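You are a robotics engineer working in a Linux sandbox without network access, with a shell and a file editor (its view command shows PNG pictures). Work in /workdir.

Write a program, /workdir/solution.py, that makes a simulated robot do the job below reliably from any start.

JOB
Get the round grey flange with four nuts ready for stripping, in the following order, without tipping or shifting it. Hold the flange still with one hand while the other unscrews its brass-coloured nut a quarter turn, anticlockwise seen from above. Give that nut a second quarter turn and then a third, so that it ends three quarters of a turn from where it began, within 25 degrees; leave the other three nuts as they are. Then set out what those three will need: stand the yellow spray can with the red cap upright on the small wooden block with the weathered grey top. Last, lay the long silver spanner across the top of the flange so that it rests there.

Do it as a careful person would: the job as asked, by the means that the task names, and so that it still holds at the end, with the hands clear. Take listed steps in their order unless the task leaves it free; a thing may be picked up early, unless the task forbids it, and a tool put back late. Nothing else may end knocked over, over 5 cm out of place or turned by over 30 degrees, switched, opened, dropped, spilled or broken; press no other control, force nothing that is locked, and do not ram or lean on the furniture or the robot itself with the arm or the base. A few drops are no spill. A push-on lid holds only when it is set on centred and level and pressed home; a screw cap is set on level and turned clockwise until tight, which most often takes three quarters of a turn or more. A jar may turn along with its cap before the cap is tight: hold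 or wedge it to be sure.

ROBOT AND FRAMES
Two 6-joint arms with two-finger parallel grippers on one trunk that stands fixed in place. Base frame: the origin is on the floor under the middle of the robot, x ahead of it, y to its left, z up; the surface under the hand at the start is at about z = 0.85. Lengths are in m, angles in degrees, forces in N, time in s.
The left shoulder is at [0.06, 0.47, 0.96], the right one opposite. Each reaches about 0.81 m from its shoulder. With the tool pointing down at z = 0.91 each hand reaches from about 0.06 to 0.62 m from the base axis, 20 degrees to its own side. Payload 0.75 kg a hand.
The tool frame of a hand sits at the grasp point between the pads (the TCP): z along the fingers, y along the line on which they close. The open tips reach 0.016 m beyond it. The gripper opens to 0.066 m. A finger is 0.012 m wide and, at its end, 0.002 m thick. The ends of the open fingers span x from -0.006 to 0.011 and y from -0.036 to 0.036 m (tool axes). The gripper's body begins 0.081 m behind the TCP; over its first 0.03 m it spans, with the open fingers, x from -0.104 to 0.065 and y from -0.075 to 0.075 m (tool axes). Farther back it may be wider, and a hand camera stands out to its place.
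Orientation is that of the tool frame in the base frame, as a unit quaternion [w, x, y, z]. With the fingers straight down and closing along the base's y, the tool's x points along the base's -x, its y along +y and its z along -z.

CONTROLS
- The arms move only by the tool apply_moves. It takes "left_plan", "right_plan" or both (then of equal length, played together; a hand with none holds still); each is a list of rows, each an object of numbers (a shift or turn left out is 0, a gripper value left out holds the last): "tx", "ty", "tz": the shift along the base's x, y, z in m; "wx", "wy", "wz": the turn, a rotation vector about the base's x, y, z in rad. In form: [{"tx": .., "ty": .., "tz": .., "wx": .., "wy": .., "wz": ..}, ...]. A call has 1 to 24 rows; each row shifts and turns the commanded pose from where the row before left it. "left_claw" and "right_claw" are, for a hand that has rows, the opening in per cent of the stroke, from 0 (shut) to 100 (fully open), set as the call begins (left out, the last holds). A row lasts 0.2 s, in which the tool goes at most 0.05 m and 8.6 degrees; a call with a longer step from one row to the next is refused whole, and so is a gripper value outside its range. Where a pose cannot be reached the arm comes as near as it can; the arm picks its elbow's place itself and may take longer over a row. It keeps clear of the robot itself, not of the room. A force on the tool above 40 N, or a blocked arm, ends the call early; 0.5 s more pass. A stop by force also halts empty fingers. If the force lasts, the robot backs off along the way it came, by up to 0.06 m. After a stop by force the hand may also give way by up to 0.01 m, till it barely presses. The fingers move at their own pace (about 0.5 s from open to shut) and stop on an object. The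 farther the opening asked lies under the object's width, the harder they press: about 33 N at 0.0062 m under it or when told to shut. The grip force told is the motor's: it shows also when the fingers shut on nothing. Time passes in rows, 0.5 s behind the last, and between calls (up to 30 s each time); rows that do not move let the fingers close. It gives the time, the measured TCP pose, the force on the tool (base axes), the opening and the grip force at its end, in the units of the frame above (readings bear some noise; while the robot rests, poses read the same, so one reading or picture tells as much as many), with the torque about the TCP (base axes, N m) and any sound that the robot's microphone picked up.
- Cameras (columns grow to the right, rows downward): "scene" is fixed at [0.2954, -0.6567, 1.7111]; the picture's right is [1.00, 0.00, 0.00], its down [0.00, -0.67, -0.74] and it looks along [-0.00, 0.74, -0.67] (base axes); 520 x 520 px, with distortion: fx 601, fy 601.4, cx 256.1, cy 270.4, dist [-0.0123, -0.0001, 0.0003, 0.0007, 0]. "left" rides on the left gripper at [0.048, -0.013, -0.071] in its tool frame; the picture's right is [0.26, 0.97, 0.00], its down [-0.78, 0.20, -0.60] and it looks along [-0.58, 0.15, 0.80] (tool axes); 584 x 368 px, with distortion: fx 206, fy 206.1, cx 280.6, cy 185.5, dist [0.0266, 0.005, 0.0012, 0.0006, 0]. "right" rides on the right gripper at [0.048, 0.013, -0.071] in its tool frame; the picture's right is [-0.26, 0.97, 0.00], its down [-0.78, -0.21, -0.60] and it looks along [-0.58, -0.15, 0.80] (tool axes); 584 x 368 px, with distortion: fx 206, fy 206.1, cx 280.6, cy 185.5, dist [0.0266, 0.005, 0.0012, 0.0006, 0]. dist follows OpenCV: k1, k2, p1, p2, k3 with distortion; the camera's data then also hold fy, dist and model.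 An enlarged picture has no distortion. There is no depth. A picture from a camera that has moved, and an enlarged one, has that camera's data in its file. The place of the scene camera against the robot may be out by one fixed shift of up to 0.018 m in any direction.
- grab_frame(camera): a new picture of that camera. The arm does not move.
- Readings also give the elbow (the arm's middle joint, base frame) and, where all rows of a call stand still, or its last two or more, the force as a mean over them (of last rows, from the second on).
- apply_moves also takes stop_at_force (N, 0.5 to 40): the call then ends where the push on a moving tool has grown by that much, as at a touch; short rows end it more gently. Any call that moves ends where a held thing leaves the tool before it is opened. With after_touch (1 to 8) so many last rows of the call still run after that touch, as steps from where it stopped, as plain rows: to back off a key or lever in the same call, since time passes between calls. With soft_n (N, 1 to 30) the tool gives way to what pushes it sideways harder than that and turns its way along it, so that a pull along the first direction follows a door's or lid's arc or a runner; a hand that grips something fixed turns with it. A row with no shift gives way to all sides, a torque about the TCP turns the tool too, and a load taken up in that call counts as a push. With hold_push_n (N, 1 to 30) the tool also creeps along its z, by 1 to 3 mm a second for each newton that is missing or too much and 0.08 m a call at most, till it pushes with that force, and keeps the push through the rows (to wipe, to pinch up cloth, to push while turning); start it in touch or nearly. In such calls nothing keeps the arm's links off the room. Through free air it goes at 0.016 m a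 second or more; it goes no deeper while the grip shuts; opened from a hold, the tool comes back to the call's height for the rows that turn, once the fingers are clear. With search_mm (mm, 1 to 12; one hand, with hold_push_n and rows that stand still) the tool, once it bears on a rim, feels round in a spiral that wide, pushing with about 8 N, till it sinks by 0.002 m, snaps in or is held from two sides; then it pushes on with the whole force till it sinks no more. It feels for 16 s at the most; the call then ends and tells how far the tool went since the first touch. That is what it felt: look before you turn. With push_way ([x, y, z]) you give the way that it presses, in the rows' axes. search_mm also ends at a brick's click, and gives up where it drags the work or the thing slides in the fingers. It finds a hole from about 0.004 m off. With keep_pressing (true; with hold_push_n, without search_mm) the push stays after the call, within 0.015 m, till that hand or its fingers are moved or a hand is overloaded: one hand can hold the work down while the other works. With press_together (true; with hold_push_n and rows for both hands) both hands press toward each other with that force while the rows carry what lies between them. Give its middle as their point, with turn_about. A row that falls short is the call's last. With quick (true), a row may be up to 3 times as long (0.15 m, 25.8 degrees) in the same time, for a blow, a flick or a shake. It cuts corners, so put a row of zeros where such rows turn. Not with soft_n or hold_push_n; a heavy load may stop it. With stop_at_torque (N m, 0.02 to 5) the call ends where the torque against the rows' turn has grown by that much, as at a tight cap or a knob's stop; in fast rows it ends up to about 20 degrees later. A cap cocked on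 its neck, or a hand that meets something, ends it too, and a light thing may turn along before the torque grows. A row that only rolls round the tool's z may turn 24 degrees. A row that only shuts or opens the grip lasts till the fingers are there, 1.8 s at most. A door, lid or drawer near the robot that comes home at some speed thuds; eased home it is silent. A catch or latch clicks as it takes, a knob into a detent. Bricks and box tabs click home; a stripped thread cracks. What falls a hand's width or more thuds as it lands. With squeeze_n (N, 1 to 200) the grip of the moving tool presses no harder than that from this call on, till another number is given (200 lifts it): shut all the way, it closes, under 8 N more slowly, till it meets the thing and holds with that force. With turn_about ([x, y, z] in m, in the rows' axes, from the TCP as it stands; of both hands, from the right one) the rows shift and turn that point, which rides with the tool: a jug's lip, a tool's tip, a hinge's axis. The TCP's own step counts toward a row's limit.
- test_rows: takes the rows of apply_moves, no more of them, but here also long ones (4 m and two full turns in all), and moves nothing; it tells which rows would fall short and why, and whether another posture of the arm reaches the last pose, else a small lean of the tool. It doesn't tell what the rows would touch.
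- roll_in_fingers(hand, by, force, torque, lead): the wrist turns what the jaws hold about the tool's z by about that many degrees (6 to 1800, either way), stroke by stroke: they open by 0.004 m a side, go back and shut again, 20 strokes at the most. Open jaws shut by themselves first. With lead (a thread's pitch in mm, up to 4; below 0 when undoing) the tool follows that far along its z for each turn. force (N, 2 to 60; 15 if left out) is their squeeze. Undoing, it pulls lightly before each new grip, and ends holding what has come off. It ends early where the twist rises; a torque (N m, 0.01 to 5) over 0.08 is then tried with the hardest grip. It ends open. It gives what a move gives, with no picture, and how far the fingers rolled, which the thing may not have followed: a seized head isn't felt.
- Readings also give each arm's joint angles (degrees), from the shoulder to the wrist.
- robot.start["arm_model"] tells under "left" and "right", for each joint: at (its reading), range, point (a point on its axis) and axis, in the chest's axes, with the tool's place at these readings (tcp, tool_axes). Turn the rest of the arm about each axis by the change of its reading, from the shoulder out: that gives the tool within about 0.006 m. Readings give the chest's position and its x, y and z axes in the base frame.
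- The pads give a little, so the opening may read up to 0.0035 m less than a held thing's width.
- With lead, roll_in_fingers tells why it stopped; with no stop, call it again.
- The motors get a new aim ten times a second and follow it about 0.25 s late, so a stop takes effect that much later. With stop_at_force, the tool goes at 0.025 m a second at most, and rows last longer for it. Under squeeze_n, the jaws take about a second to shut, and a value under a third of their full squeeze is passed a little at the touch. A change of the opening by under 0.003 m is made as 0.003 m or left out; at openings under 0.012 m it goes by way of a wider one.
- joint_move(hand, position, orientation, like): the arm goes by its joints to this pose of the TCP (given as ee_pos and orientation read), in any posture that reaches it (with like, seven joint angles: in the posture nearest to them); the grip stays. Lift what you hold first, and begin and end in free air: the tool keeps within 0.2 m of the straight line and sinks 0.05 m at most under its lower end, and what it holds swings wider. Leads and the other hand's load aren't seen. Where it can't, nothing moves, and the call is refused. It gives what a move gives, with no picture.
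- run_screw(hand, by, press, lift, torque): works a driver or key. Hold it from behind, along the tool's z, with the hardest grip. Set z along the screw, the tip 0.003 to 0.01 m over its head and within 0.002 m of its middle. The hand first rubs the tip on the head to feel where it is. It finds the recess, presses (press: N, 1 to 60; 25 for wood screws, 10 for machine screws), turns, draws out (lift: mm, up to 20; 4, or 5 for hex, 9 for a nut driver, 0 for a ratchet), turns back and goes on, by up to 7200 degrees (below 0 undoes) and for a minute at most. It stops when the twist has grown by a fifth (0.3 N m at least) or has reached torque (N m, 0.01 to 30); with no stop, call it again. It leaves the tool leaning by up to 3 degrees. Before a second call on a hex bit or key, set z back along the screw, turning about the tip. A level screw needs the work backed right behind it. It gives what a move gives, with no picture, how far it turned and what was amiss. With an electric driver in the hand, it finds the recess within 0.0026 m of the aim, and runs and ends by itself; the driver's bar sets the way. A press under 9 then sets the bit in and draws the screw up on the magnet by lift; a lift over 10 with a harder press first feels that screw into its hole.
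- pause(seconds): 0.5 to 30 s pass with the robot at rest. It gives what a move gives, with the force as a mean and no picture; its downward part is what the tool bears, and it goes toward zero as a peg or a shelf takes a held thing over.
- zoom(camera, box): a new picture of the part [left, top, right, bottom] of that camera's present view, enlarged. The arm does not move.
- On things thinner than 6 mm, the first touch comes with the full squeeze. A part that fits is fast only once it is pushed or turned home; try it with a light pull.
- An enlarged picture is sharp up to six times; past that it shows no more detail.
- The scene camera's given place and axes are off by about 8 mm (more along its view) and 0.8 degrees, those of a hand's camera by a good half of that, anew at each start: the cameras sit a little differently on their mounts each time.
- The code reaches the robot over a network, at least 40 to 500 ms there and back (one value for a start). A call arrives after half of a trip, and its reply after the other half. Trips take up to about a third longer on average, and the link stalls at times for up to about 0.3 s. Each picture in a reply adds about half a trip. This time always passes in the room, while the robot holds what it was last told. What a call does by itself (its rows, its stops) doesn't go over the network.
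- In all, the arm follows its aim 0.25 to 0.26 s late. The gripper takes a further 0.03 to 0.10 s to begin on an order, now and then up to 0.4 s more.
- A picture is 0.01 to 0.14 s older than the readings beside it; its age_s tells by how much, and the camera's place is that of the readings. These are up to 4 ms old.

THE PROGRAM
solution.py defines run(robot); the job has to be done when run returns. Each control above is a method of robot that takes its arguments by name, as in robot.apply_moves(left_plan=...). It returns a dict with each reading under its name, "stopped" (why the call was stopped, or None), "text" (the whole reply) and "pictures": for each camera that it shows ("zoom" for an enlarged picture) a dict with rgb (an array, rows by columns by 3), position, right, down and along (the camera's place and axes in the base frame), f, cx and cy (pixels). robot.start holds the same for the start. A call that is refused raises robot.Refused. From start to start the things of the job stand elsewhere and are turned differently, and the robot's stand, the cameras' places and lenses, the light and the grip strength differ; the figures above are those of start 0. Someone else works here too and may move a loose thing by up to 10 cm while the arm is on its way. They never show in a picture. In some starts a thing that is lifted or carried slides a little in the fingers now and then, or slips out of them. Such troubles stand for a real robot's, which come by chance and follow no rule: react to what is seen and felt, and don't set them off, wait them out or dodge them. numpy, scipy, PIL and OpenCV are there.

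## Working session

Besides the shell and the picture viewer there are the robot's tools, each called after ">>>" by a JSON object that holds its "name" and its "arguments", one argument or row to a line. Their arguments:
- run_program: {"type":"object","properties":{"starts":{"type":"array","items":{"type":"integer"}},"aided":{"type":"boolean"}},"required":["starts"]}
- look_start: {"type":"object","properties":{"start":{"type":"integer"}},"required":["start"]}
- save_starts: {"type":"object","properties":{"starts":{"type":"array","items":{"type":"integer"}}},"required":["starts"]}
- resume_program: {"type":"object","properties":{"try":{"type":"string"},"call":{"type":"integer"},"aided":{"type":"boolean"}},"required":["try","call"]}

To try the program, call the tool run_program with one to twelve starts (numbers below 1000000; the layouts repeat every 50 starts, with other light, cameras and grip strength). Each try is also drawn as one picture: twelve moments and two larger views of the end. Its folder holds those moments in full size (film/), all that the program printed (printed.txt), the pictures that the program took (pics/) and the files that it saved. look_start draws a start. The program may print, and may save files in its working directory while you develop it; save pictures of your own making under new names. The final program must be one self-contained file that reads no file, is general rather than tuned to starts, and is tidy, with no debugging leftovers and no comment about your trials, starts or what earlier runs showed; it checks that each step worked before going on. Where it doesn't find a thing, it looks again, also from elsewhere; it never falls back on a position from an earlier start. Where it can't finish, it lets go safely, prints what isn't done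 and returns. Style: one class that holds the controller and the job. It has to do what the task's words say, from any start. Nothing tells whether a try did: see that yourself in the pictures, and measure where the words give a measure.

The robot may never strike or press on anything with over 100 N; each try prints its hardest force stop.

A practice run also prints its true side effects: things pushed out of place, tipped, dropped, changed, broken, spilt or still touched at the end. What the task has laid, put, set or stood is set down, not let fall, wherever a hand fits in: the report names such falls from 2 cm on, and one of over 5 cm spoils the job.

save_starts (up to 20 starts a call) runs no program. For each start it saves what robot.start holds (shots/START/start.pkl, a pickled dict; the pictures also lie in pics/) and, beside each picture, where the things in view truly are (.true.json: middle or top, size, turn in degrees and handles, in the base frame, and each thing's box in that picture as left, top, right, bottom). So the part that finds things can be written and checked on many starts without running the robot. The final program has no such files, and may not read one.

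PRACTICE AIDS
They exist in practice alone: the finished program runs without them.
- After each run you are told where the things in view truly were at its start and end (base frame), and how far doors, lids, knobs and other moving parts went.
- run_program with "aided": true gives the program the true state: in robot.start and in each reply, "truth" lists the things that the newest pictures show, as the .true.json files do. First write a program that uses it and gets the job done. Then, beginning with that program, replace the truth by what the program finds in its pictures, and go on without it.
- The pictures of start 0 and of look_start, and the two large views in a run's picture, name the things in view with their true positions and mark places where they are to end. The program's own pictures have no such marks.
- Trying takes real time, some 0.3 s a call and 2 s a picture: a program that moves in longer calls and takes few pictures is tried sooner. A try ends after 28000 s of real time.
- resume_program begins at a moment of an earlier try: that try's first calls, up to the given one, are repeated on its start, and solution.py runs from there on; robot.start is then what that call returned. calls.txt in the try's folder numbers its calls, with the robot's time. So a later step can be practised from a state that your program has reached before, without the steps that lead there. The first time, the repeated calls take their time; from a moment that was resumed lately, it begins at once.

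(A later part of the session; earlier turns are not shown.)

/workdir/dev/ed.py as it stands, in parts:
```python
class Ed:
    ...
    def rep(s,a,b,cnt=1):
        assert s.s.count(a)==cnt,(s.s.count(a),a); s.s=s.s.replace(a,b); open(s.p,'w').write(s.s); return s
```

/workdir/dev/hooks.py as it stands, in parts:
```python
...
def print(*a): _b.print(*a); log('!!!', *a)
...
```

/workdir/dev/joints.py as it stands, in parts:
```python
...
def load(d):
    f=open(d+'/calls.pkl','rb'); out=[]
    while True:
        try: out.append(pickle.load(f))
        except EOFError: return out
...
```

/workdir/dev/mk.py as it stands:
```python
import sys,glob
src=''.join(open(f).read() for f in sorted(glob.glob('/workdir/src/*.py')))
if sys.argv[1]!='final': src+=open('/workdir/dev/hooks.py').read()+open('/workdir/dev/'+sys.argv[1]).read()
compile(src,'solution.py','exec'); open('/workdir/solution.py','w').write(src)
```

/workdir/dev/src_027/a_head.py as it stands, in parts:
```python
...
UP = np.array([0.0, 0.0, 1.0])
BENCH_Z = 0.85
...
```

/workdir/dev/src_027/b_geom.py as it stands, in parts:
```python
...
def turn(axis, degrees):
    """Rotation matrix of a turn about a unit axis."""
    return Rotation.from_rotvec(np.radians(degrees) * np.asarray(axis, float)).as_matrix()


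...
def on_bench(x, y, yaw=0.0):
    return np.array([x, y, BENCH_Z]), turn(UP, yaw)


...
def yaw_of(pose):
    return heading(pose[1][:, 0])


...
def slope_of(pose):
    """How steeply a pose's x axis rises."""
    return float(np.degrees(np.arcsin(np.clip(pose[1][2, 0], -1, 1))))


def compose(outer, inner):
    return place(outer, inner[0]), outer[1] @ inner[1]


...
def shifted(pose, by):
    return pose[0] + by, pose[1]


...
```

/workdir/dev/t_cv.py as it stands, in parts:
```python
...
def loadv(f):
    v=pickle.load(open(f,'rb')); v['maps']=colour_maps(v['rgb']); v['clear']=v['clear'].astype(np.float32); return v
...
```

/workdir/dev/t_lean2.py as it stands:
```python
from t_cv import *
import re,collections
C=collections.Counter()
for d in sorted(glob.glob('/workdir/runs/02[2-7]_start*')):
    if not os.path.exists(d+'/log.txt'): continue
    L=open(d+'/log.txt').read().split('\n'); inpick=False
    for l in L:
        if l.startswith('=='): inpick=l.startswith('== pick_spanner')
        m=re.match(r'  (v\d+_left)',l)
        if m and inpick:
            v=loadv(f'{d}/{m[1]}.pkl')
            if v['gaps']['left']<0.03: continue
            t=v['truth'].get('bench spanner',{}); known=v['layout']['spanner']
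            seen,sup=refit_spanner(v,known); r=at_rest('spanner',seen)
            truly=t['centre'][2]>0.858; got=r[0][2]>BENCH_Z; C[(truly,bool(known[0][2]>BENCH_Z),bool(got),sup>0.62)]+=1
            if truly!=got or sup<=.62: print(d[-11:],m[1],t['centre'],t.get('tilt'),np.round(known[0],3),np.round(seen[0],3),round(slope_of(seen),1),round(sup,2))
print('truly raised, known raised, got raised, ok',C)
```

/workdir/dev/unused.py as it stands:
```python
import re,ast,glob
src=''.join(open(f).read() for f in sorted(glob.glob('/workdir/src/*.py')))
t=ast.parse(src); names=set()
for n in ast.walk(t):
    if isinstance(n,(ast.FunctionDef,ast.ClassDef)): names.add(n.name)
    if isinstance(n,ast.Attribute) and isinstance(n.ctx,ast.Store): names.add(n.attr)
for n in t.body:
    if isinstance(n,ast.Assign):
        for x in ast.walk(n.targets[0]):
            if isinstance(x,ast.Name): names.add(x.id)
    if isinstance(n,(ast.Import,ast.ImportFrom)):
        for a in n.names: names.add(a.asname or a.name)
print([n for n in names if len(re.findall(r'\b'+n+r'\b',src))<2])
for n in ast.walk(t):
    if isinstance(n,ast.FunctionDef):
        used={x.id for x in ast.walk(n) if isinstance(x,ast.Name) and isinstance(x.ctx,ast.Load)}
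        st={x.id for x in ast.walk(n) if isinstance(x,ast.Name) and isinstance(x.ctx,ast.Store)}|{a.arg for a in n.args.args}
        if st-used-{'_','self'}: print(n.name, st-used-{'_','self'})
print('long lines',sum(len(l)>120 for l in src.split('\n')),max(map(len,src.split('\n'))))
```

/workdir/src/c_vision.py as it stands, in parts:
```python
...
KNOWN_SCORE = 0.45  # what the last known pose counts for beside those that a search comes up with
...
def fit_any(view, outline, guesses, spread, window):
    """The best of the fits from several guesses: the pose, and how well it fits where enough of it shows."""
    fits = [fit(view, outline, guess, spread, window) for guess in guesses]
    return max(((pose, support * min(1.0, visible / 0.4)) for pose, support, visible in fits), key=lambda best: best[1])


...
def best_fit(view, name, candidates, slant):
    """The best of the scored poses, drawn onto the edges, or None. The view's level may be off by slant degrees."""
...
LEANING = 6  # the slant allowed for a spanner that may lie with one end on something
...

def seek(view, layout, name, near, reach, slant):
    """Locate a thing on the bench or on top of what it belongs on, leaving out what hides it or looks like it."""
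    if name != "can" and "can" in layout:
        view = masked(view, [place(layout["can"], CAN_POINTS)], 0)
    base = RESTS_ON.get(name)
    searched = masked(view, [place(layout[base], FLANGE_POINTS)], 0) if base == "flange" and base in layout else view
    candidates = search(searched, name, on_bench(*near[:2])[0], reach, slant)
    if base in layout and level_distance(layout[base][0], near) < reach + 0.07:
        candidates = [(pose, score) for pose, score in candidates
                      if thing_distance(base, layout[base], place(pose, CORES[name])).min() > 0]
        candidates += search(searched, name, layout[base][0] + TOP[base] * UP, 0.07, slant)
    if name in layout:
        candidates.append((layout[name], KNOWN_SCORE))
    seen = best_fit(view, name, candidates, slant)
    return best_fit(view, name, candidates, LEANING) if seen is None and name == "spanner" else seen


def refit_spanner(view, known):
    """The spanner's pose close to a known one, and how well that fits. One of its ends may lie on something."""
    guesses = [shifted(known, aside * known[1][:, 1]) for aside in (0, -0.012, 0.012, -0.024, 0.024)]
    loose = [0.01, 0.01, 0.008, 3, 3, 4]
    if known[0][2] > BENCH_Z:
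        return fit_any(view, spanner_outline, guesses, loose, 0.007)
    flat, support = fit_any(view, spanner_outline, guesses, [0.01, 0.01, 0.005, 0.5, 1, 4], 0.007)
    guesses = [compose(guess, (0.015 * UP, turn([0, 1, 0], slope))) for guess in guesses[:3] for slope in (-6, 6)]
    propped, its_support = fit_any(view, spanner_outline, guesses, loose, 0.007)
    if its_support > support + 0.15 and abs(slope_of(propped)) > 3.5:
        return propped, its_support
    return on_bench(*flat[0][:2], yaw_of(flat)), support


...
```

View /workdir/dev/m.png

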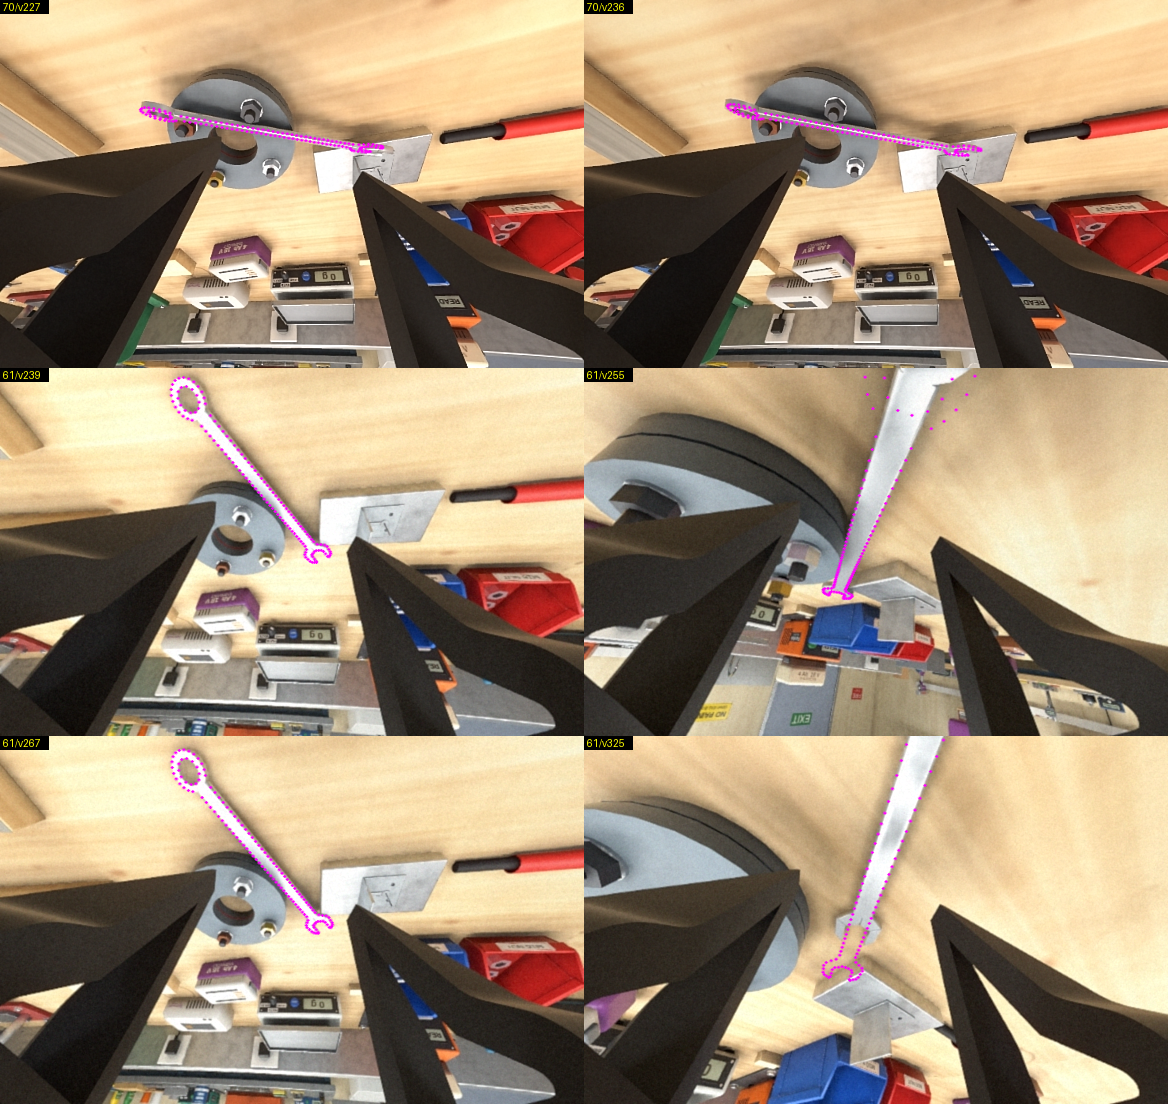

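```bash
cd /workdir/dev; cat > /tmp/e3.py <<'EOF'
from ed import Ed
e=Ed('src/c_vision.py')
e.rep('''def seek(view, layout, name, near, reach, slant):''','''def side_by_side(spanner):
    return [shifted(spanner, aside * spanner[1][:, 1]) for aside in (0, -0.012, 0.012, -0.024, 0.024)]


def propped_up(spanner):
    """Poses near a spanner's in which one of its ends lies on something."""
    level = shifted(on_bench(*spanner[0][:2], yaw_of(spanner)), 0.015 * UP)
    return [(at, axes @ turn([0, 1, 0], slope)) for at, axes in side_by_side(level) for slope in (-LEANING, LEANING)]


def seek(view, layout, name, near, reach, slant):''')
e.rep('''    return best_fit(view, name, candidates, LEANING) if seen is None and name == "spanner" else seen
''','''    if seen is not None or name != "spanner":
        return seen
    if name in layout:
        candidates += [(pose, KNOWN_SCORE) for pose in propped_up(layout[name])]
    return best_fit(view, name, candidates, LEANING)
''')
e.rep('''    guesses = [shifted(known, aside * known[1][:, 1]) for aside in (0, -0.012, 0.012, -0.024, 0.024)]
    loose = [0.01, 0.01, 0.008, 3, 3, 4]
    if known[0][2] > BENCH_Z:
        return fit_any(view, spanner_outline, guesses, loose, 0.007)
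    flat, support = fit_any(view, spanner_outline, guesses, [0.01, 0.01, 0.005, 0.5, 1, 4], 0.007)
    guesses = [compose(guess, (0.015 * UP, turn([0, 1, 0], slope))) for guess in guesses[:3] for slope in (-6, 6)]
    propped, its_support = fit_any(view, spanner_outline, guesses, loose, 0.007)
''','''    loose = [0.01, 0.01, 0.008, 3, 3, 4]
    if known[0][2] > BENCH_Z:
        return fit_any(view, spanner_outline, side_by_side(known), loose, 0.007)
    flat, support = fit_any(view, spanner_outline, side_by_side(known), [0.01, 0.01, 0.005, 0.5, 1, 4], 0.007)
    propped, its_support = fit_any(view, spanner_outline, propped_up(known), loose, 0.007)
''')
EOF
PYTHONPATH=. python3 /tmp/e3.py; awk 'length>120' ../src/*.py; cat > t_lean4.py <<'EOF'
from t_cv import *
for f in ['70/v227','70/v236','61/v239','61/v267','61/v276','61/v285']:
    v=loadv(f'/workdir/runs/030_start{f}_left.pkl'); known=v['layout']['spanner']; t=v['truth']['bench spanner']
    seen=seek(v,v['layout'],'spanner',known[0],0.14,2)
    print(f,t['centre'],t['yaw'],seen and (np.round(seen[0],3),round(yaw_of(seen)),round(slope_of(seen),1)))
EOF
OMP_NUM_THREADS=1 python3 t_lean4.py; OMP_NUM_THREADS=1 python3 t_lean2.py; python3 mk.py final; python3 unused.py
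```

```text
70/v227 [0.49, 0.236, 0.894] 65.0 None
70/v236 [0.49, 0.236, 0.894] 65.0 None
61/v239 [0.481, 0.306, 0.864] 32.0 (array([0.481, 0.307, 0.863]), 33, 3.9)
61/v267 [0.481, 0.306, 0.864] 32.0 (array([0.481, 0.306, 0.862]), 34, 5.7)
61/v276 [0.481, 0.306, 0.864] 32.0 (array([0.48 , 0.306, 0.863]), 34, 5.3)
61/v285 [0.481, 0.306, 0.864] 32.0 (array([0.48 , 0.306, 0.863]), 33, 4.2)
/022_start1 v215_left [0.286, 0.455, 0.853] 0 [0.36  0.462 0.85 ] [0.371 0.468 0.85 ] 0.0 0.06
022_start32 v210_left [0.432, 0.346, 0.853] 0 [0.37  0.313 0.85 ] [0.398 0.325 0.87 ] 5.4 0.26
022_start34 v177_left [0.338, 0.109, 0.853] 0 [0.329 0.191 0.85 ] [0.33  0.191 0.85 ] 0.0 0.52
023_start52 v170_left [0.319, 0.342, 0.853] 0 [0.305 0.399 0.85 ] [0.328 0.379 0.85 ] 0.0 0.22
023_start53 v158_left [0.326, 0.505, 0.853] 0 [0.32  0.446 0.85 ] [0.328 0.458 0.85 ] 0.0 0.06
023_start57 v164_left [0.332, 0.285, 0.853] 0 [0.321 0.366 0.85 ] [0.323 0.351 0.85 ] 0.0 0.06
024_start66 v215_left [0.34, 0.169, 0.853] 0 [0.318 0.237 0.85 ] [0.346 0.235 0.86 ] -5.0 0.61
024_start73 v382_left [0.34, 0.471, 0.853] 0 [0.422 0.445 0.85 ] [0.404 0.447 0.85 ] 0.0 0.12
027_start52 v047_left [0.431, 0.244, 0.864] 170 [0.434 0.244 0.85 ] [0.434 0.246 0.85 ] 0.0 0.93
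027_start52 v050_left [0.431, 0.244, 0.864] 170 [0.434 0.246 0.85 ] [0.436 0.246 0.85 ] 0.0 0.82
027_start63 v050_left [0.422, 0.213, 0.853] 180 [0.478 0.242 0.85 ] [0.472 0.241 0.85 ] 0.0 0.47
truly raised, known raised, got raised, ok Counter({(False, False, False, True): 115, (True, True, True, True): 44, (True, False, True, True): 11, (False, False, False, False): 8, (True, False, False, True): 2, (False, False, True, False): 1})
['__init__']
spanner_outline {'eye'}
cost {'angle'}
long lines 0 120
```

```bash
cd /workdir/dev; python3 - <<'EOF'
from ed import Ed
Ed('src/c_vision.py').rep('if its_support > support + 0.15 and','if its_support > max(support + 0.15, 0.75) and')
EOF
OMP_NUM_THREADS=1 python3 t_lean2.py | tail -1; python3 mk.py final; rm -rf src_031; cp -r ../src src_031; grep -c "truth\|open(" ../solution.py; md5sum ../solution.py
```

```text
truly raised, known raised, got raised, ok Counter({(False, False, False, True): 115, (True, True, True, True): 44, (True, False, True, True): 11, (False, False, False, False): 9, (True, False, False, True): 2})
0
c94289b4e8c11a0345b2c0b63ec231e6  ../solution.py
```

>>> {"name": "run_program", "arguments": {
  "starts": [35,36,37,38,39]
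}}

```text
start 35: the program ran to its end; ended at 542 s after 331 calls; force stops 13, the hardest at 40 N; side effects: none; picture: runs/031_start35/film.png
truly, at the start (base frame, m): bolted pipe flange middle [0.628, 0.14, 0.867], turned -68.0 degrees; brass flange nut middle [0.649, 0.19, 0.896], turned to 1080.0 degrees (shut 0.0, open 1440.0); rust remover middle [0.442, -0.293, 0.967], turned 150.0 degrees; weathered block middle [0.321, -0.091, 0.87], turned 83.0 degrees; bench spanner middle [0.328, 0.401, 0.853], turned 125.0 degrees; inner nail middle [0.59, -0.1, 0.93], slid to 0.0 (shut 0.0, open 0.03); outer nail middle [0.59, -0.03, 0.93], slid to 0.0 (shut 0.0, open 0.03); zinc flange nut middle [0.578, 0.161, 0.891], turned to -0.0 degrees (shut 0.0, open 1440.0); nut collar middle [0.578, 0.161, 0.885], slid to -0.0 (shut -0.001, open 0.009); pine trial beam middle [0.59, -0.19, 0.885], turned 90.0 degrees; second brass screw middle [0.59, -0.27, 0.931], slid to 0.0 (shut 0.0, open 0.029); black flange nut middle [0.607, 0.09, 0.891], turned to -0.0 degrees (shut 0.0, open 1440.0); nut collar middle [0.649, 0.19, 0.89], slid to 0.0053 (shut -0.001, open 0.009); bracket with rivet middle [0.58, 0.39, 0.885], turned 90.0 degrees; first brass screw middle [0.59, -0.35, 0.931], slid to 0.0 (shut 0.0, open 0.029)
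truly, at the end (base frame, m): bolted pipe flange middle [0.625, 0.153, 0.867], turned -60.0 degrees; brass flange nut middle [0.639, 0.205, 0.898], turned to 1347.0 degrees (shut 0.0, open 1440.0); rust remover middle [0.326, -0.082, 1.008], turned -176.0 degrees; weathered block middle [0.321, -0.091, 0.87], turned 83.0 degrees; bench spanner middle [0.617, 0.157, 0.887], turned 139.0 degrees; impact wrench socket middle [0.618, -0.622, 1.087], turned to 0.0 degrees (shut 0.0, open 360.0); impact driver chuck middle [0.656, -0.732, 1.087], turned to 0.0 degrees (shut 0.0, open 360.0); trigger middle [0.691, -0.624, 1.029], slid to -0.0 (shut 0.0, open 0.008); bracket with rivet middle [0.58, 0.39, 0.885], turned 90.0 degrees; first brass screw middle [0.59, -0.35, 0.931], slid to 0.0 (shut 0.0, open 0.029); cordless drill chuck middle [0.636, -0.838, 1.087], turned to 0.0 degrees (shut 0.0, open 360.0); impact wrench middle [0.716, -0.625, 1.019], turned 178.0 degrees; trigger middle [0.691, -0.734, 1.029], slid to -0.0 (shut 0.0, open 0.008); cordless riveter middle [0.7, -0.515, 1.012], turned -179.0 degrees; zinc flange nut middle [0.573, 0.166, 0.891], turned to -0.0 degrees (shut 0.0, open 1440.0)
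truly, parts that move: brass flange nut turns from 0 (shut) to 1440 (open) degrees: 1080 at the start, 1070.1 to 1347.1 on the way, 1347 at the end; inner nail slides from 0 (shut) to 30 (open) mm: 0 at the start, 0 to 0 on the way, 0 at the end; outer nail slides from 0 (shut) to 30 (open) mm: 0 at the start, 0 to 0 on the way, 0 at the end; zinc flange nut turns from 0 (shut) to 1440 (open) degrees: -0 at the start, -0 to -0 on the way, -0 at the end; nut collar slides from -1 (shut) to 9 (open) mm: -0 at the start, -0 to 6.5 on the way, -0 at the end; second brass screw slides from 0 (shut) to 29 (open) mm: 0 at the start, 0 to 0 on the way, 0 at the end; black flange nut turns from 0 (shut) to 1440 (open) degrees: -0 at the start, -0 to -0 on the way, -0 at the end; first brass screw slides from 0 (shut) to 29 (open) mm: 0 at the start, 0 to 0 on the way, 0 at the end
Trouble: the spanner is not under the fingers.
Trouble: the spanner is not under the fingers.
Trouble: the spanner is not under the fingers.
Trouble: the spanner is not under the fingers.
Done: the nut is turned by 269 degrees, the can and the spanner are set out.

start 36: the program ran to its end; ended at 336 s after 195 calls; force stops 0; side effects: none; picture: runs/031_start36/film.png
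truly, at the start (base frame, m): bolted pipe flange middle [0.478, 0.161, 0.867], turned 88.0 degrees; brass flange nut middle [0.439, 0.124, 0.896], turned to 1080.0 degrees (shut 0.0, open 1440.0); rust remover middle [0.39, -0.238, 0.967], turned 82.0 degrees; weathered block middle [0.322, -0.041, 0.87], turned -76.0 degrees; bench spanner middle [0.361, 0.446, 0.853], turned 45.0 degrees; rusty flange nut middle [0.441, 0.2, 0.891], turned to -0.0 degrees (shut 0.0, open 1440.0); nut collar middle [0.441, 0.2, 0.885], slid to -0.0 (shut -0.001, open 0.009); nut collar middle [0.439, 0.124, 0.89], slid to 0.0053 (shut -0.001, open 0.009); black flange nut middle [0.517, 0.198, 0.891], turned to -0.0 degrees (shut 0.0, open 1440.0); nut collar middle [0.517, 0.198, 0.885], slid to -0.0 (shut -0.001, open 0.009); inner nail middle [0.54, -0.05, 0.93], slid to 0.0 (shut 0.0, open 0.03); outer nail middle [0.54, 0.02, 0.93], slid to 0.0 (shut 0.0, open 0.03); zinc flange nut middle [0.515, 0.122, 0.891], turned to -0.0 degrees (shut 0.0, open 1440.0); nut collar middle [0.515, 0.122, 0.885], slid to -0.0 (shut -0.001, open 0.009); black screw middle [0.54, -0.14, 0.902], slid to 0.029 (shut 0.0, open 0.029); second brass screw middle [0.54, -0.22, 0.931], slid to 0.0 (shut 0.0, open 0.029)
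truly, at the end (base frame, m): bolted pipe flange middle [0.478, 0.161, 0.867], turned 89.0 degrees; brass flange nut middle [0.439, 0.124, 0.898], turned to 1353.4 degrees (shut 0.0, open 1440.0); rust remover middle [0.327, -0.042, 1.008], turned 106.0 degrees; weathered block middle [0.322, -0.041, 0.87], turned -76.0 degrees; bench spanner middle [0.481, 0.162, 0.887], turned -1.0 degrees; impact wrench socket middle [0.568, -0.572, 1.087], turned to 0.0 degrees (shut 0.0, open 360.0); impact driver chuck middle [0.606, -0.682, 1.087], turned to 0.0 degrees (shut 0.0, open 360.0); rusty flange nut middle [0.441, 0.2, 0.891], turned to -0.0 degrees (shut 0.0, open 1440.0); nut collar middle [0.441, 0.2, 0.885], slid to -0.0 (shut -0.001, open 0.009); trigger middle [0.641, -0.574, 1.029], slid to -0.0 (shut 0.0, open 0.008); cordless drill chuck middle [0.586, -0.788, 1.087], turned to 0.0 degrees (shut 0.0, open 360.0); trigger middle [0.641, -0.684, 1.029], slid to -0.0 (shut 0.0, open 0.008); bracket with rivet middle [0.53, 0.44, 0.885], turned 90.0 degrees; impact wrench middle [0.666, -0.575, 1.019], turned 178.0 degrees; black flange nut middle [0.518, 0.198, 0.891], turned to -0.0 degrees (shut 0.0, open 1440.0); direction switch middle [0.662, -0.691, 1.051], slid to 0.006 (shut -0.006, open 0.006)
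truly, parts that move: brass flange nut turns from 0 (shut) to 1440 (open) degrees: 1080 at the start, 1080 to 1353.4 on the way, 1353.4 at the end; rusty flange nut turns from 0 (shut) to 1440 (open) degrees: -0 at the start, -0 to -0 on the way, -0 at the end; nut collar slides from -1 (shut) to 9 (open) mm: -0 at the start, -0 to 6.6 on the way, -0 at the end; black flange nut turns from 0 (shut) to 1440 (open) degrees: -0 at the start, -0 to -0 on the way, -0 at the end; inner nail slides from 0 (shut) to 30 (open) mm: 0 at the start, 0 to 0 on the way, 0 at the end; outer nail slides from 0 (shut) to 30 (open) mm: 0 at the start, 0 to 0 on the way, 0 at the end; zinc flange nut turns from 0 (shut) to 1440 (open) degrees: -0 at the start, -0 to -0 on the way, -0 at the end; black screw slides from 0 (shut) to 29 (open) mm: 29 at the start, 29 to 29 on the way, 29 at the end
Done: the nut is turned by 274 degrees, the can and the spanner are set out.

start 37: the program ran to its end; ended at 298 s after 190 calls; force stops 0; side effects: none; picture: runs/031_start37/film.png
truly, at the start (base frame, m): bolted pipe flange middle [0.428, 0.087, 0.867], turned -88.0 degrees; brass flange nut middle [0.465, 0.127, 0.896], turned to 1080.0 degrees (shut 0.0, open 1440.0); rust remover middle [0.378, -0.215, 0.967], turned -160.0 degrees; weathered block middle [0.344, -0.073, 0.87], turned 7.0 degrees; bench spanner middle [0.41, 0.316, 0.853], turned -80.0 degrees; zinc flange nut middle [0.388, 0.124, 0.891], turned to -0.0 degrees (shut 0.0, open 1440.0); nut collar middle [0.388, 0.124, 0.885], slid to -0.0 (shut -0.001, open 0.009); black flange nut middle [0.391, 0.047, 0.891], turned to -0.0 degrees (shut 0.0, open 1440.0); nut collar middle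 [0.391, 0.047, 0.885], slid to -0.0 (shut -0.001, open 0.009); nut collar middle [0.465, 0.127, 0.89], slid to 0.0053 (shut -0.001, open 0.009); rusty flange nut middle [0.468, 0.05, 0.891], turned to -0.0 degrees (shut 0.0, open 1440.0); nut collar middle [0.468, 0.05, 0.885], slid to -0.0 (shut -0.001, open 0.009); outer nail middle [0.59, -0.03, 0.93], slid to 0.0 (shut 0.0, open 0.03); inner nail middle [0.59, -0.1, 0.93], slid to 0.0 (shut 0.0, open 0.03); black screw middle [0.59, -0.19, 0.902], slid to 0.029 (shut 0.0, open 0.029); pine trial beam middle [0.59, -0.19, 0.885], turned 90.0 degrees
truly, at the end (base frame, m): bolted pipe flange middle [0.428, 0.087, 0.867], turned -88.0 degrees; brass flange nut middle [0.465, 0.127, 0.898], turned to 1349.2 degrees (shut 0.0, open 1440.0); rust remover middle [0.345, -0.069, 1.008], turned -145.0 degrees; weathered block middle [0.344, -0.073, 0.87], turned 7.0 degrees; bench spanner middle [0.429, 0.088, 0.887], turned 1.0 degrees; impact wrench socket middle [0.618, -0.622, 1.087], turned to 0.0 degrees (shut 0.0, open 360.0); zinc flange nut middle [0.388, 0.124, 0.891], turned to -0.0 degrees (shut 0.0, open 1440.0); nut collar middle [0.388, 0.124, 0.885], slid to -0.0 (shut -0.001, open 0.009); impact driver chuck middle [0.656, -0.732, 1.087], turned to 0.0 degrees (shut 0.0, open 360.0); nut collar middle [0.465, 0.127, 0.892], slid to 0.0066 (shut -0.001, open 0.009); bracket with rivet middle [0.58, 0.39, 0.885], turned 90.0 degrees; trigger middle [0.691, -0.516, 1.029], slid to -0.0 (shut 0.0, open 0.008); trigger middle [0.691, -0.624, 1.029], slid to -0.0 (shut 0.0, open 0.008); first brass screw middle [0.59, -0.35, 0.931], slid to 0.0 (shut 0.0, open 0.029); cordless drill chuck middle [0.636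, -0.838, 1.087], turned to 0.0 degrees (shut 0.0, open 360.0); black flange nut middle [0.391, 0.048, 0.891], turned to -0.0 degrees (shut 0.0, open 1440.0)
truly, parts that move: brass flange nut turns from 0 (shut) to 1440 (open) degrees: 1080 at the start, 1079.8 to 1349.2 on the way, 1349.2 at the end; zinc flange nut turns from 0 (shut) to 1440 (open) degrees: -0 at the start, -0 to -0 on the way, -0 at the end; nut collar slides from -1 (shut) to 9 (open) mm: -0 at the start, -0 to 6.6 on the way, 6.6 at the end; black flange nut turns from 0 (shut) to 1440 (open) degrees: -0 at the start, -0 to -0 on the way, -0 at the end; rusty flange nut turns from 0 (shut) to 1440 (open) degrees: -0 at the start, -0 to -0 on the way, -0 at the end; outer nail slides from 0 (shut) to 30 (open) mm: 0 at the start, 0 to 0 on the way, 0 at the end; inner nail slides from 0 (shut) to 30 (open) mm: 0 at the start, 0 to 0 on the way, 0 at the end; black screw slides from 0 (shut) to 29 (open) mm: 29 at the start, 29 to 29 on the way, 29 at the end
Done: the nut is turned by 269 degrees, the can and the spanner are set out.

start 38: the program ran to its end; ended at 408 s after 194 calls; force stops 0; side effects: none; picture: runs/031_start38/film.png
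truly, at the start (base frame, m): bolted pipe flange middle [0.499, 0.144, 0.867], turned -56.0 degrees; brass flange nut middle [0.509, 0.197, 0.896], turned to 1080.0 degrees (shut 0.0, open 1440.0); rust remover middle [0.352, -0.27, 0.967], turned 159.0 degrees; weathered block middle [0.267, -0.133, 0.87], turned 160.0 degrees; bench spanner middle [0.415, 0.438, 0.853], turned -76.0 degrees; zinc flange nut middle [0.446, 0.154, 0.891], turned to -0.0 degrees (shut 0.0, open 1440.0); nut collar middle [0.509, 0.197, 0.89], slid to 0.0053 (shut -0.001, open 0.009); nut collar middle [0.446, 0.154, 0.885], slid to -0.0 (shut -0.001, open 0.009); outer nail middle [0.54, -0.03, 0.93], slid to 0.0 (shut 0.0, open 0.03); inner nail middle [0.54, -0.1, 0.93], slid to 0.0 (shut 0.0, open 0.03); bracket with rivet middle [0.53, 0.39, 0.885], turned 90.0 degrees; black flange nut middle [0.489, 0.091, 0.891], turned to -0.0 degrees (shut 0.0, open 1440.0); nut collar middle [0.489, 0.091, 0.885], slid to -0.0 (shut -0.001, open 0.009); rusty flange nut middle [0.552, 0.134, 0.891], turned to -0.0 degrees (shut 0.0, open 1440.0); nut collar middle [0.552, 0.134, 0.885], slid to -0.0 (shut -0.001, open 0.009); black screw middle [0.54, -0.19, 0.902], slid to 0.029 (shut 0.0, open 0.029)
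truly, at the end (base frame, m): bolted pipe flange middle [0.499, 0.144, 0.867], turned -56.0 degrees; brass flange nut middle [0.509, 0.197, 0.898], turned to 1348.2 degrees (shut 0.0, open 1440.0); rust remover middle [0.27, -0.13, 1.008], turned -179.0 degrees; weathered block middle [0.267, -0.133, 0.87], turned 160.0 degrees; bench spanner middle [0.5, 0.144, 0.887], turned 36.0 degrees; impact wrench socket middle [0.568, -0.622, 1.087], turned to 0.0 degrees (shut 0.0, open 360.0); impact driver chuck middle [0.606, -0.732, 1.087], turned to 0.0 degrees (shut 0.0, open 360.0); trigger middle [0.641, -0.624, 1.029], slid to -0.0 (shut 0.0, open 0.008); bracket with rivet middle [0.53, 0.39, 0.885], turned 90.0 degrees; zinc flange nut middle [0.446, 0.154, 0.891], turned to -0.0 degrees (shut 0.0, open 1440.0); nut collar middle [0.446, 0.154, 0.885], slid to -0.0 (shut -0.001, open 0.009); nut collar middle [0.509, 0.197, 0.892], slid to 0.0066 (shut -0.001, open 0.009); impact wrench middle [0.666, -0.625, 1.019], turned 178.0 degrees; cordless drill chuck middle [0.586, -0.838, 1.087], turned to 0.0 degrees (shut 0.0, open 360.0); first brass screw middle [0.54, -0.35, 0.931], slid to 0.0 (shut 0.0, open 0.029); trigger middle [0.641, -0.734, 1.029], slid to -0.0 (shut 0.0, open 0.008)
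truly, parts that move: brass flange nut turns from 0 (shut) to 1440 (open) degrees: 1080 at the start, 1080 to 1348.2 on the way, 1348.2 at the end; zinc flange nut turns from 0 (shut) to 1440 (open) degrees: -0 at the start, -0 to -0 on the way, -0 at the end; nut collar slides from -1 (shut) to 9 (open) mm: 5.3 at the start, -0 to 6.6 on the way, 6.6 at the end; outer nail slides from 0 (shut) to 30 (open) mm: 0 at the start, 0 to 0 on the way, 0 at the end; inner nail slides from 0 (shut) to 30 (open) mm: 0 at the start, 0 to 0 on the way, 0 at the end; black flange nut turns from 0 (shut) to 1440 (open) degrees: -0 at the start, -0 to -0 on the way, -0 at the end; rusty flange nut turns from 0 (shut) to 1440 (open) degrees: -0 at the start, -0 to -0 on the way, -0 at the end; black screw slides from 0 (shut) to 29 (open) mm: 29 at the start, 29 to 29 on the way, 29 at the end
Done: the nut is turned by 270 degrees, the can and the spanner are set out.

start 39: the program ran to its end; ended at 329 s after 212 calls; force stops 0; side effects: none; picture: runs/031_start39/film.png
truly, at the start (base frame, m): bolted pipe flange middle [0.503, 0.184, 0.867], turned -87.0 degrees; brass flange nut middle [0.539, 0.224, 0.896], turned to 1080.0 degrees (shut 0.0, open 1440.0); rust remover middle [0.378, -0.218, 0.967], turned -86.0 degrees; weathered block middle [0.279, -0.075, 0.87], turned 59.0 degrees; bench spanner middle [0.295, 0.418, 0.853], turned 123.0 degrees; impact wrench socket middle [0.568, -0.572, 1.087], turned to 0.0 degrees (shut 0.0, open 360.0); zinc flange nut middle [0.463, 0.22, 0.891], turned to -0.0 degrees (shut 0.0, open 1440.0); nut collar middle [0.463, 0.22, 0.885], slid to -0.0 (shut -0.001, open 0.009); black flange nut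 middle [0.467, 0.144, 0.891], turned to -0.0 degrees (shut 0.0, open 1440.0); trigger middle [0.641, -0.466, 1.029], slid to -0.0 (shut 0.0, open 0.008); first brass screw middle [0.54, -0.3, 0.931], slid to 0.0 (shut 0.0, open 0.029); impact driver chuck middle [0.606, -0.682, 1.087], turned to 0.0 degrees (shut 0.0, open 360.0); trigger middle [0.641, -0.574, 1.029], slid to -0.0 (shut 0.0, open 0.008); rusty flange nut middle [0.543, 0.148, 0.891], turned to -0.0 degrees (shut 0.0, open 1440.0); bracket with rivet middle [0.53, 0.44, 0.885], turned 90.0 degrees; cordless riveter middle [0.65, -0.465, 1.012], turned -179.0 degrees
truly, at the end (base frame, m): bolted pipe flange middle [0.503, 0.184, 0.867], turned -87.0 degrees; brass flange nut middle [0.539, 0.224, 0.898], turned to 1352.2 degrees (shut 0.0, open 1440.0); rust remover middle [0.284, -0.073, 1.008], turned -60.0 degrees; weathered block middle [0.279, -0.075, 0.87], turned 59.0 degrees; bench spanner middle [0.501, 0.183, 0.887], turned -177.0 degrees; impact wrench socket middle [0.568, -0.572, 1.087], turned to 0.0 degrees (shut 0.0, open 360.0); impact driver chuck middle [0.606, -0.682, 1.087], turned to 0.0 degrees (shut 0.0, open 360.0); zinc flange nut middle [0.463, 0.22, 0.891], turned to -0.0 degrees (shut 0.0, open 1440.0); trigger middle [0.641, -0.574, 1.029], slid to -0.0 (shut 0.0, open 0.008); cordless drill chuck middle [0.586, -0.788, 1.087], turned to 0.0 degrees (shut 0.0, open 360.0); nut collar middle [0.463, 0.22, 0.885], slid to -0.0 (shut -0.001, open 0.009); trigger middle [0.641, -0.466, 1.029], slid to -0.0 (shut 0.0, open 0.008); trigger middle [0.641, -0.684, 1.029], slid to -0.0 (shut 0.0, open 0.008); impact wrench middle [0.666, -0.575, 1.019], turned 178.0 degrees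; bracket with rivet middle [0.53, 0.44, 0.885], turned 90.0 degrees; direction switch middle [0.662, -0.691, 1.051], slid to 0.006 (shut -0.006, open 0.006)
truly, parts that move: brass flange nut turns from 0 (shut) to 1440 (open) degrees: 1080 at the start, 1079.7 to 1352.2 on the way, 1352.2 at the end; impact wrench socket turns from 0 (shut) to 360 (open) degrees: 0 at the start, 0 to 0 on the way, 0 at the end; zinc flange nut turns from 0 (shut) to 1440 (open) degrees: -0 at the start, -0 to -0 on the way, -0 at the end; nut collar slides from -1 (shut) to 9 (open) mm: -0 at the start, -0 to 6.6 on the way, -0 at the end; black flange nut turns from 0 (shut) to 1440 (open) degrees: -0 at the start, -0 to -0 on the way, -0 at the end; trigger slides from 0 (shut) to 8 (open) mm: -0 at the start, -0 to -0 on the way, -0 at the end; first brass screw slides from 0 (shut) to 29 (open) mm: 0 at the start, 0 to 0 on the way, 0 at the end; impact driver chuck turns from 0 (shut) to 360 (open) degrees: 0 at the start, 0 to 0 on the way, 0 at the end
Done: the nut is turned by 272 degrees, the can and the spanner are set out.
```

View /workdir/runs/031_start35/film.png

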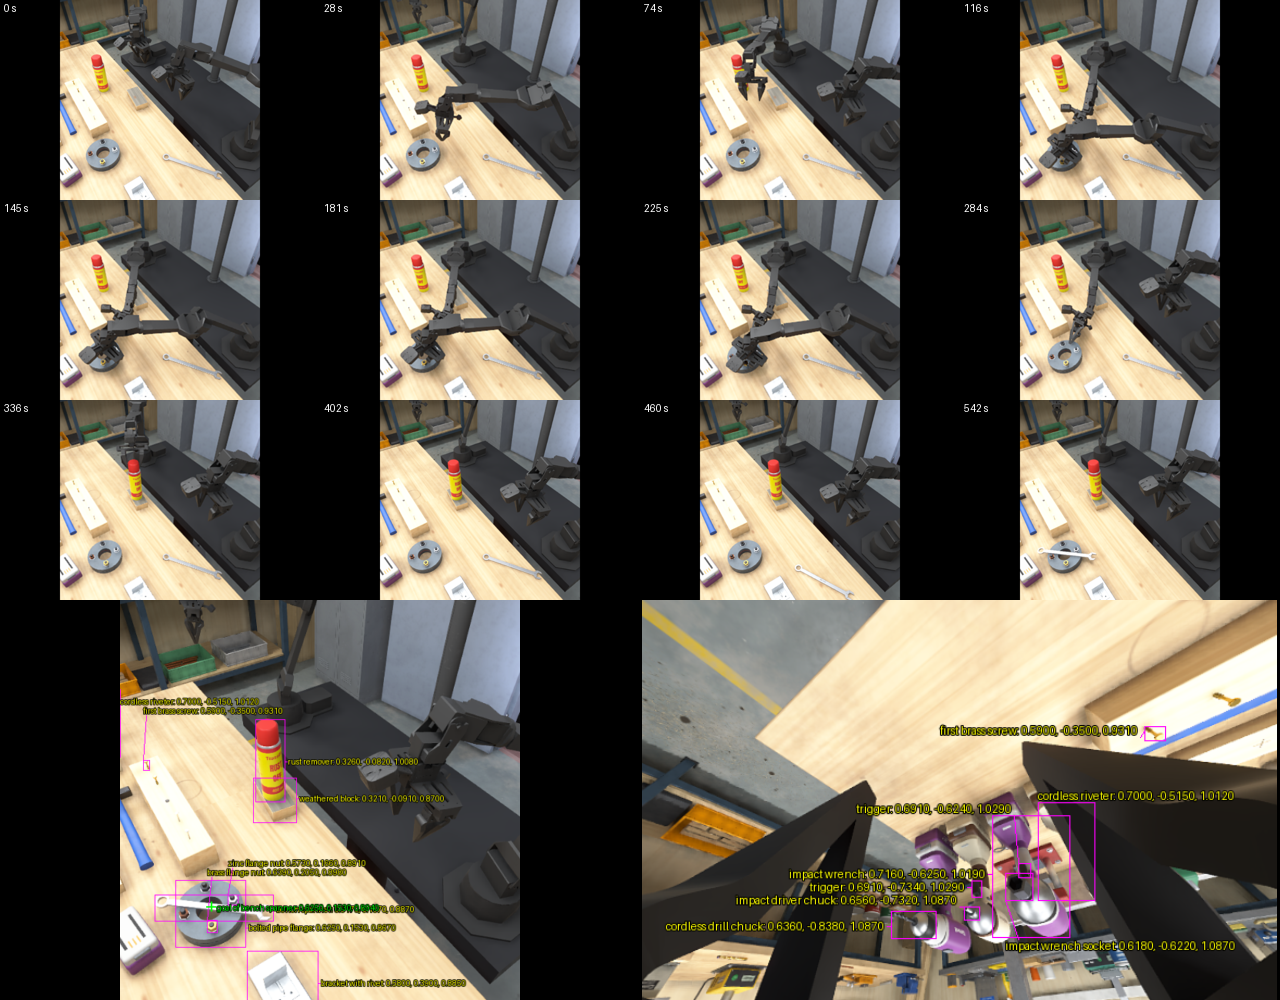

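```bash
cd /workdir; cut -c1-170 runs/031_start35/calls.txt | grep -n -i "stop" | head -30; head -5 runs/031_start35/calls.txt | cut -c1-200; python3 dev/mk.py full.py; cat dev/full.py
```

```text
1 0.2 s grab_frame
2 0.5 s zoom
3 14.7 s apply_moves
4 18.5 s apply_moves
5 18.6 s grab_frame
def run(robot):
    try: dev_job(robot).run()
    except Exception as e:
        import traceback; log(traceback.format_exc()); print('CRASH', repr(e)[:150])
```

>>> {"name": "run_program", "arguments": {
  "starts": [35],
  "aided": true
}}

```text
start 35: the program ran to its end; ended at 726 s after 387 calls; force stops 8, the hardest at 40 N; side effects: none; picture: runs/032_start35/film.png
truly, at the start (base frame, m): bolted pipe flange middle [0.628, 0.14, 0.867], turned -68.0 degrees; brass flange nut middle [0.649, 0.19, 0.896], turned to 1080.0 degrees (shut 0.0, open 1440.0); rust remover middle [0.442, -0.293, 0.967], turned 150.0 degrees; weathered block middle [0.321, -0.091, 0.87], turned 83.0 degrees; bench spanner middle [0.328, 0.401, 0.853], turned 125.0 degrees; inner nail middle [0.59, -0.1, 0.93], slid to 0.0 (shut 0.0, open 0.03); outer nail middle [0.59, -0.03, 0.93], slid to 0.0 (shut 0.0, open 0.03); zinc flange nut middle [0.578, 0.161, 0.891], turned to -0.0 degrees (shut 0.0, open 1440.0); nut collar middle [0.578, 0.161, 0.885], slid to -0.0 (shut -0.001, open 0.009); pine trial beam middle [0.59, -0.19, 0.885], turned 90.0 degrees; second brass screw middle [0.59, -0.27, 0.931], slid to 0.0 (shut 0.0, open 0.029); black flange nut middle [0.607, 0.09, 0.891], turned to -0.0 degrees (shut 0.0, open 1440.0); nut collar middle [0.649, 0.19, 0.89], slid to 0.0053 (shut -0.001, open 0.009); bracket with rivet middle [0.58, 0.39, 0.885],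 turned 90.0 degrees; first brass screw middle [0.59, -0.35, 0.931], slid to 0.0 (shut 0.0, open 0.029)
truly, at the end (base frame, m): bolted pipe flange middle [0.628, 0.149, 0.867], turned -63.0 degrees; brass flange nut middle [0.644, 0.201, 0.898], turned to 1356.0 degrees (shut 0.0, open 1440.0); rust remover middle [0.322, -0.091, 1.008], turned -175.0 degrees; weathered block middle [0.321, -0.091, 0.87], turned 83.0 degrees; bench spanner middle [0.328, 0.401, 0.853], turned 125.0 degrees; impact wrench socket middle [0.618, -0.622, 1.087], turned to 0.0 degrees (shut 0.0, open 360.0); impact driver chuck middle [0.656, -0.732, 1.087], turned to 0.0 degrees (shut 0.0, open 360.0); bracket with rivet middle [0.58, 0.39, 0.885], turned 90.0 degrees; trigger middle [0.691, -0.516, 1.029], slid to -0.0 (shut 0.0, open 0.008); trigger middle [0.691, -0.624, 1.029], slid to -0.0 (shut 0.0, open 0.008); first brass screw middle [0.59, -0.35, 0.931], slid to 0.0 (shut 0.0, open 0.029); cable splice middle [0.56, 0.57, 0.857], turned 90.0 degrees; zinc flange nut middle [0.576, 0.166, 0.891], turned to -0.0 degrees (shut 0.0, open 1440.0); cordless drill chuck middle [0.636, -0.838, 1.087], turned to 0.0 degrees (shut 0.0, open 360.0); nut collar middle [0.576, 0.166, 0.885], slid to -0.0 (shut -0.001, open 0.009); impact wrench middle [0.716, -0.625, 1.019], turned 178.0 degrees
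truly, parts that move: brass flange nut turns from 0 (shut) to 1440 (open) degrees: 1080 at the start, 1077.2 to 1356 on the way, 1356 at the end; inner nail slides from 0 (shut) to 30 (open) mm: 0 at the start, 0 to 0 on the way, 0 at the end; outer nail slides from 0 (shut) to 30 (open) mm: 0 at the start, 0 to 0 on the way, 0 at the end; zinc flange nut turns from 0 (shut) to 1440 (open) degrees: -0 at the start, -0 to -0 on the way, -0 at the end; nut collar slides from -1 (shut) to 9 (open) mm: -0 at the start, -0 to 6.6 on the way, -0 at the end; second brass screw slides from 0 (shut) to 29 (open) mm: 0 at the start, 0 to 0 on the way, 0 at the end; black flange nut turns from 0 (shut) to 1440 (open) degrees: -0 at the start, -0 to -0 on the way, -0 at the end; first brass screw slides from 0 (shut) to 29 (open) mm: 0 at the start, 0 to 0 on the way, 0 at the end
Trouble: the brass nut does not show clearly.
Trouble: the spanner is not under the fingers.
Trouble: the spanner is not under the fingers.
Trouble: the spanner is not under the fingers.
Trouble: the spanner is not under the fingers.
Trouble: the spanner is not under the fingers.
Trouble: the spanner is not under the fingers.
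Trouble: the spanner is not under the fingers.
Trouble: the spanner is not under the fingers.
Not done: laying the spanner across the flange.
```

```bash
cd /workdir/dev; python3 mk.py final; L=../runs/032_start35/log.txt; wc -l $L; grep -n "^==\|!!!" $L | tr '\n' ' ' | cut -c1-2500; echo; python3 - <<'EOF'
import glob,pickle,os
last=None
for f in sorted(glob.glob('/workdir/runs/032_start35/v*.pkl')):
    v=pickle.load(open(f,'rb')); t=v['truth'].get('bolted pipe flange',{}); k=(tuple(t.get('centre',[])),t.get('yaw'),t.get('tilt'))
    if k!=last: print(os.path.basename(f)[:-4],*k)
    last=k
EOF
```

```text
813 ../runs/032_start35/log.txt
5:== turn_nut 47:== hold_flange 66:== press_flange 79:== stroke 106:== stroke 143:== stroke 152:== stroke 192:== stroke 201:== stroke 243:== press_flange 252:== stroke 256:== press_flange 264:== stroke 275:== stroke 284:== stroke 321:== press_flange 329:== stroke 349:!!! Trouble: the brass nut does not show clearly. 350:== withdraw 367:== turn_nut 408:== hold_flange 427:== press_flange 440:== stroke 487:== withdraw 497:== stand_can 503:== pick_can 520:== carry_can 547:== put_down 549:== let_go 553:== withdraw 560:== withdraw 561:== lay_spanner 582:== pick_spanner 588:!!! Trouble: the spanner is not under the fingers. 589:== withdraw 591:== lay_spanner 612:== pick_spanner 618:!!! Trouble: the spanner is not under the fingers. 619:== withdraw 623:== lay_spanner 644:== pick_spanner 650:!!! Trouble: the spanner is not under the fingers. 651:== withdraw 653:== lay_spanner 674:== pick_spanner 680:!!! Trouble: the spanner is not under the fingers. 681:== withdraw 685:== lay_spanner 706:== pick_spanner 712:!!! Trouble: the spanner is not under the fingers. 713:== withdraw 717:== lay_spanner 738:== pick_spanner 744:!!! Trouble: the spanner is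 not under the fingers. 745:== withdraw 749:== lay_spanner 770:== pick_spanner 776:!!! Trouble: the spanner is not under the fingers. 777:== withdraw 781:== lay_spanner 802:== pick_spanner 808:!!! Trouble: the spanner is not under the fingers. 809:== withdraw 813:!!! Not done: laying the spanner across the flange. 

v000_left (0.628, 0.14, 0.867) -68.0 0
v039_left (0.628, 0.141, 0.867) -68.0 0
v064_left (0.628, 0.141, 0.867) -67.0 0
v086_left (0.628, 0.143, 0.867) -66.0 0
v091_left (0.628, 0.144, 0.867) -66.0 0
v125_left (0.629, 0.145, 0.867) -66.0 0
v146_left (0.628, 0.146, 0.867) -65.0 0
v168_left (0.628, 0.149, 0.867) -63.0 0
```

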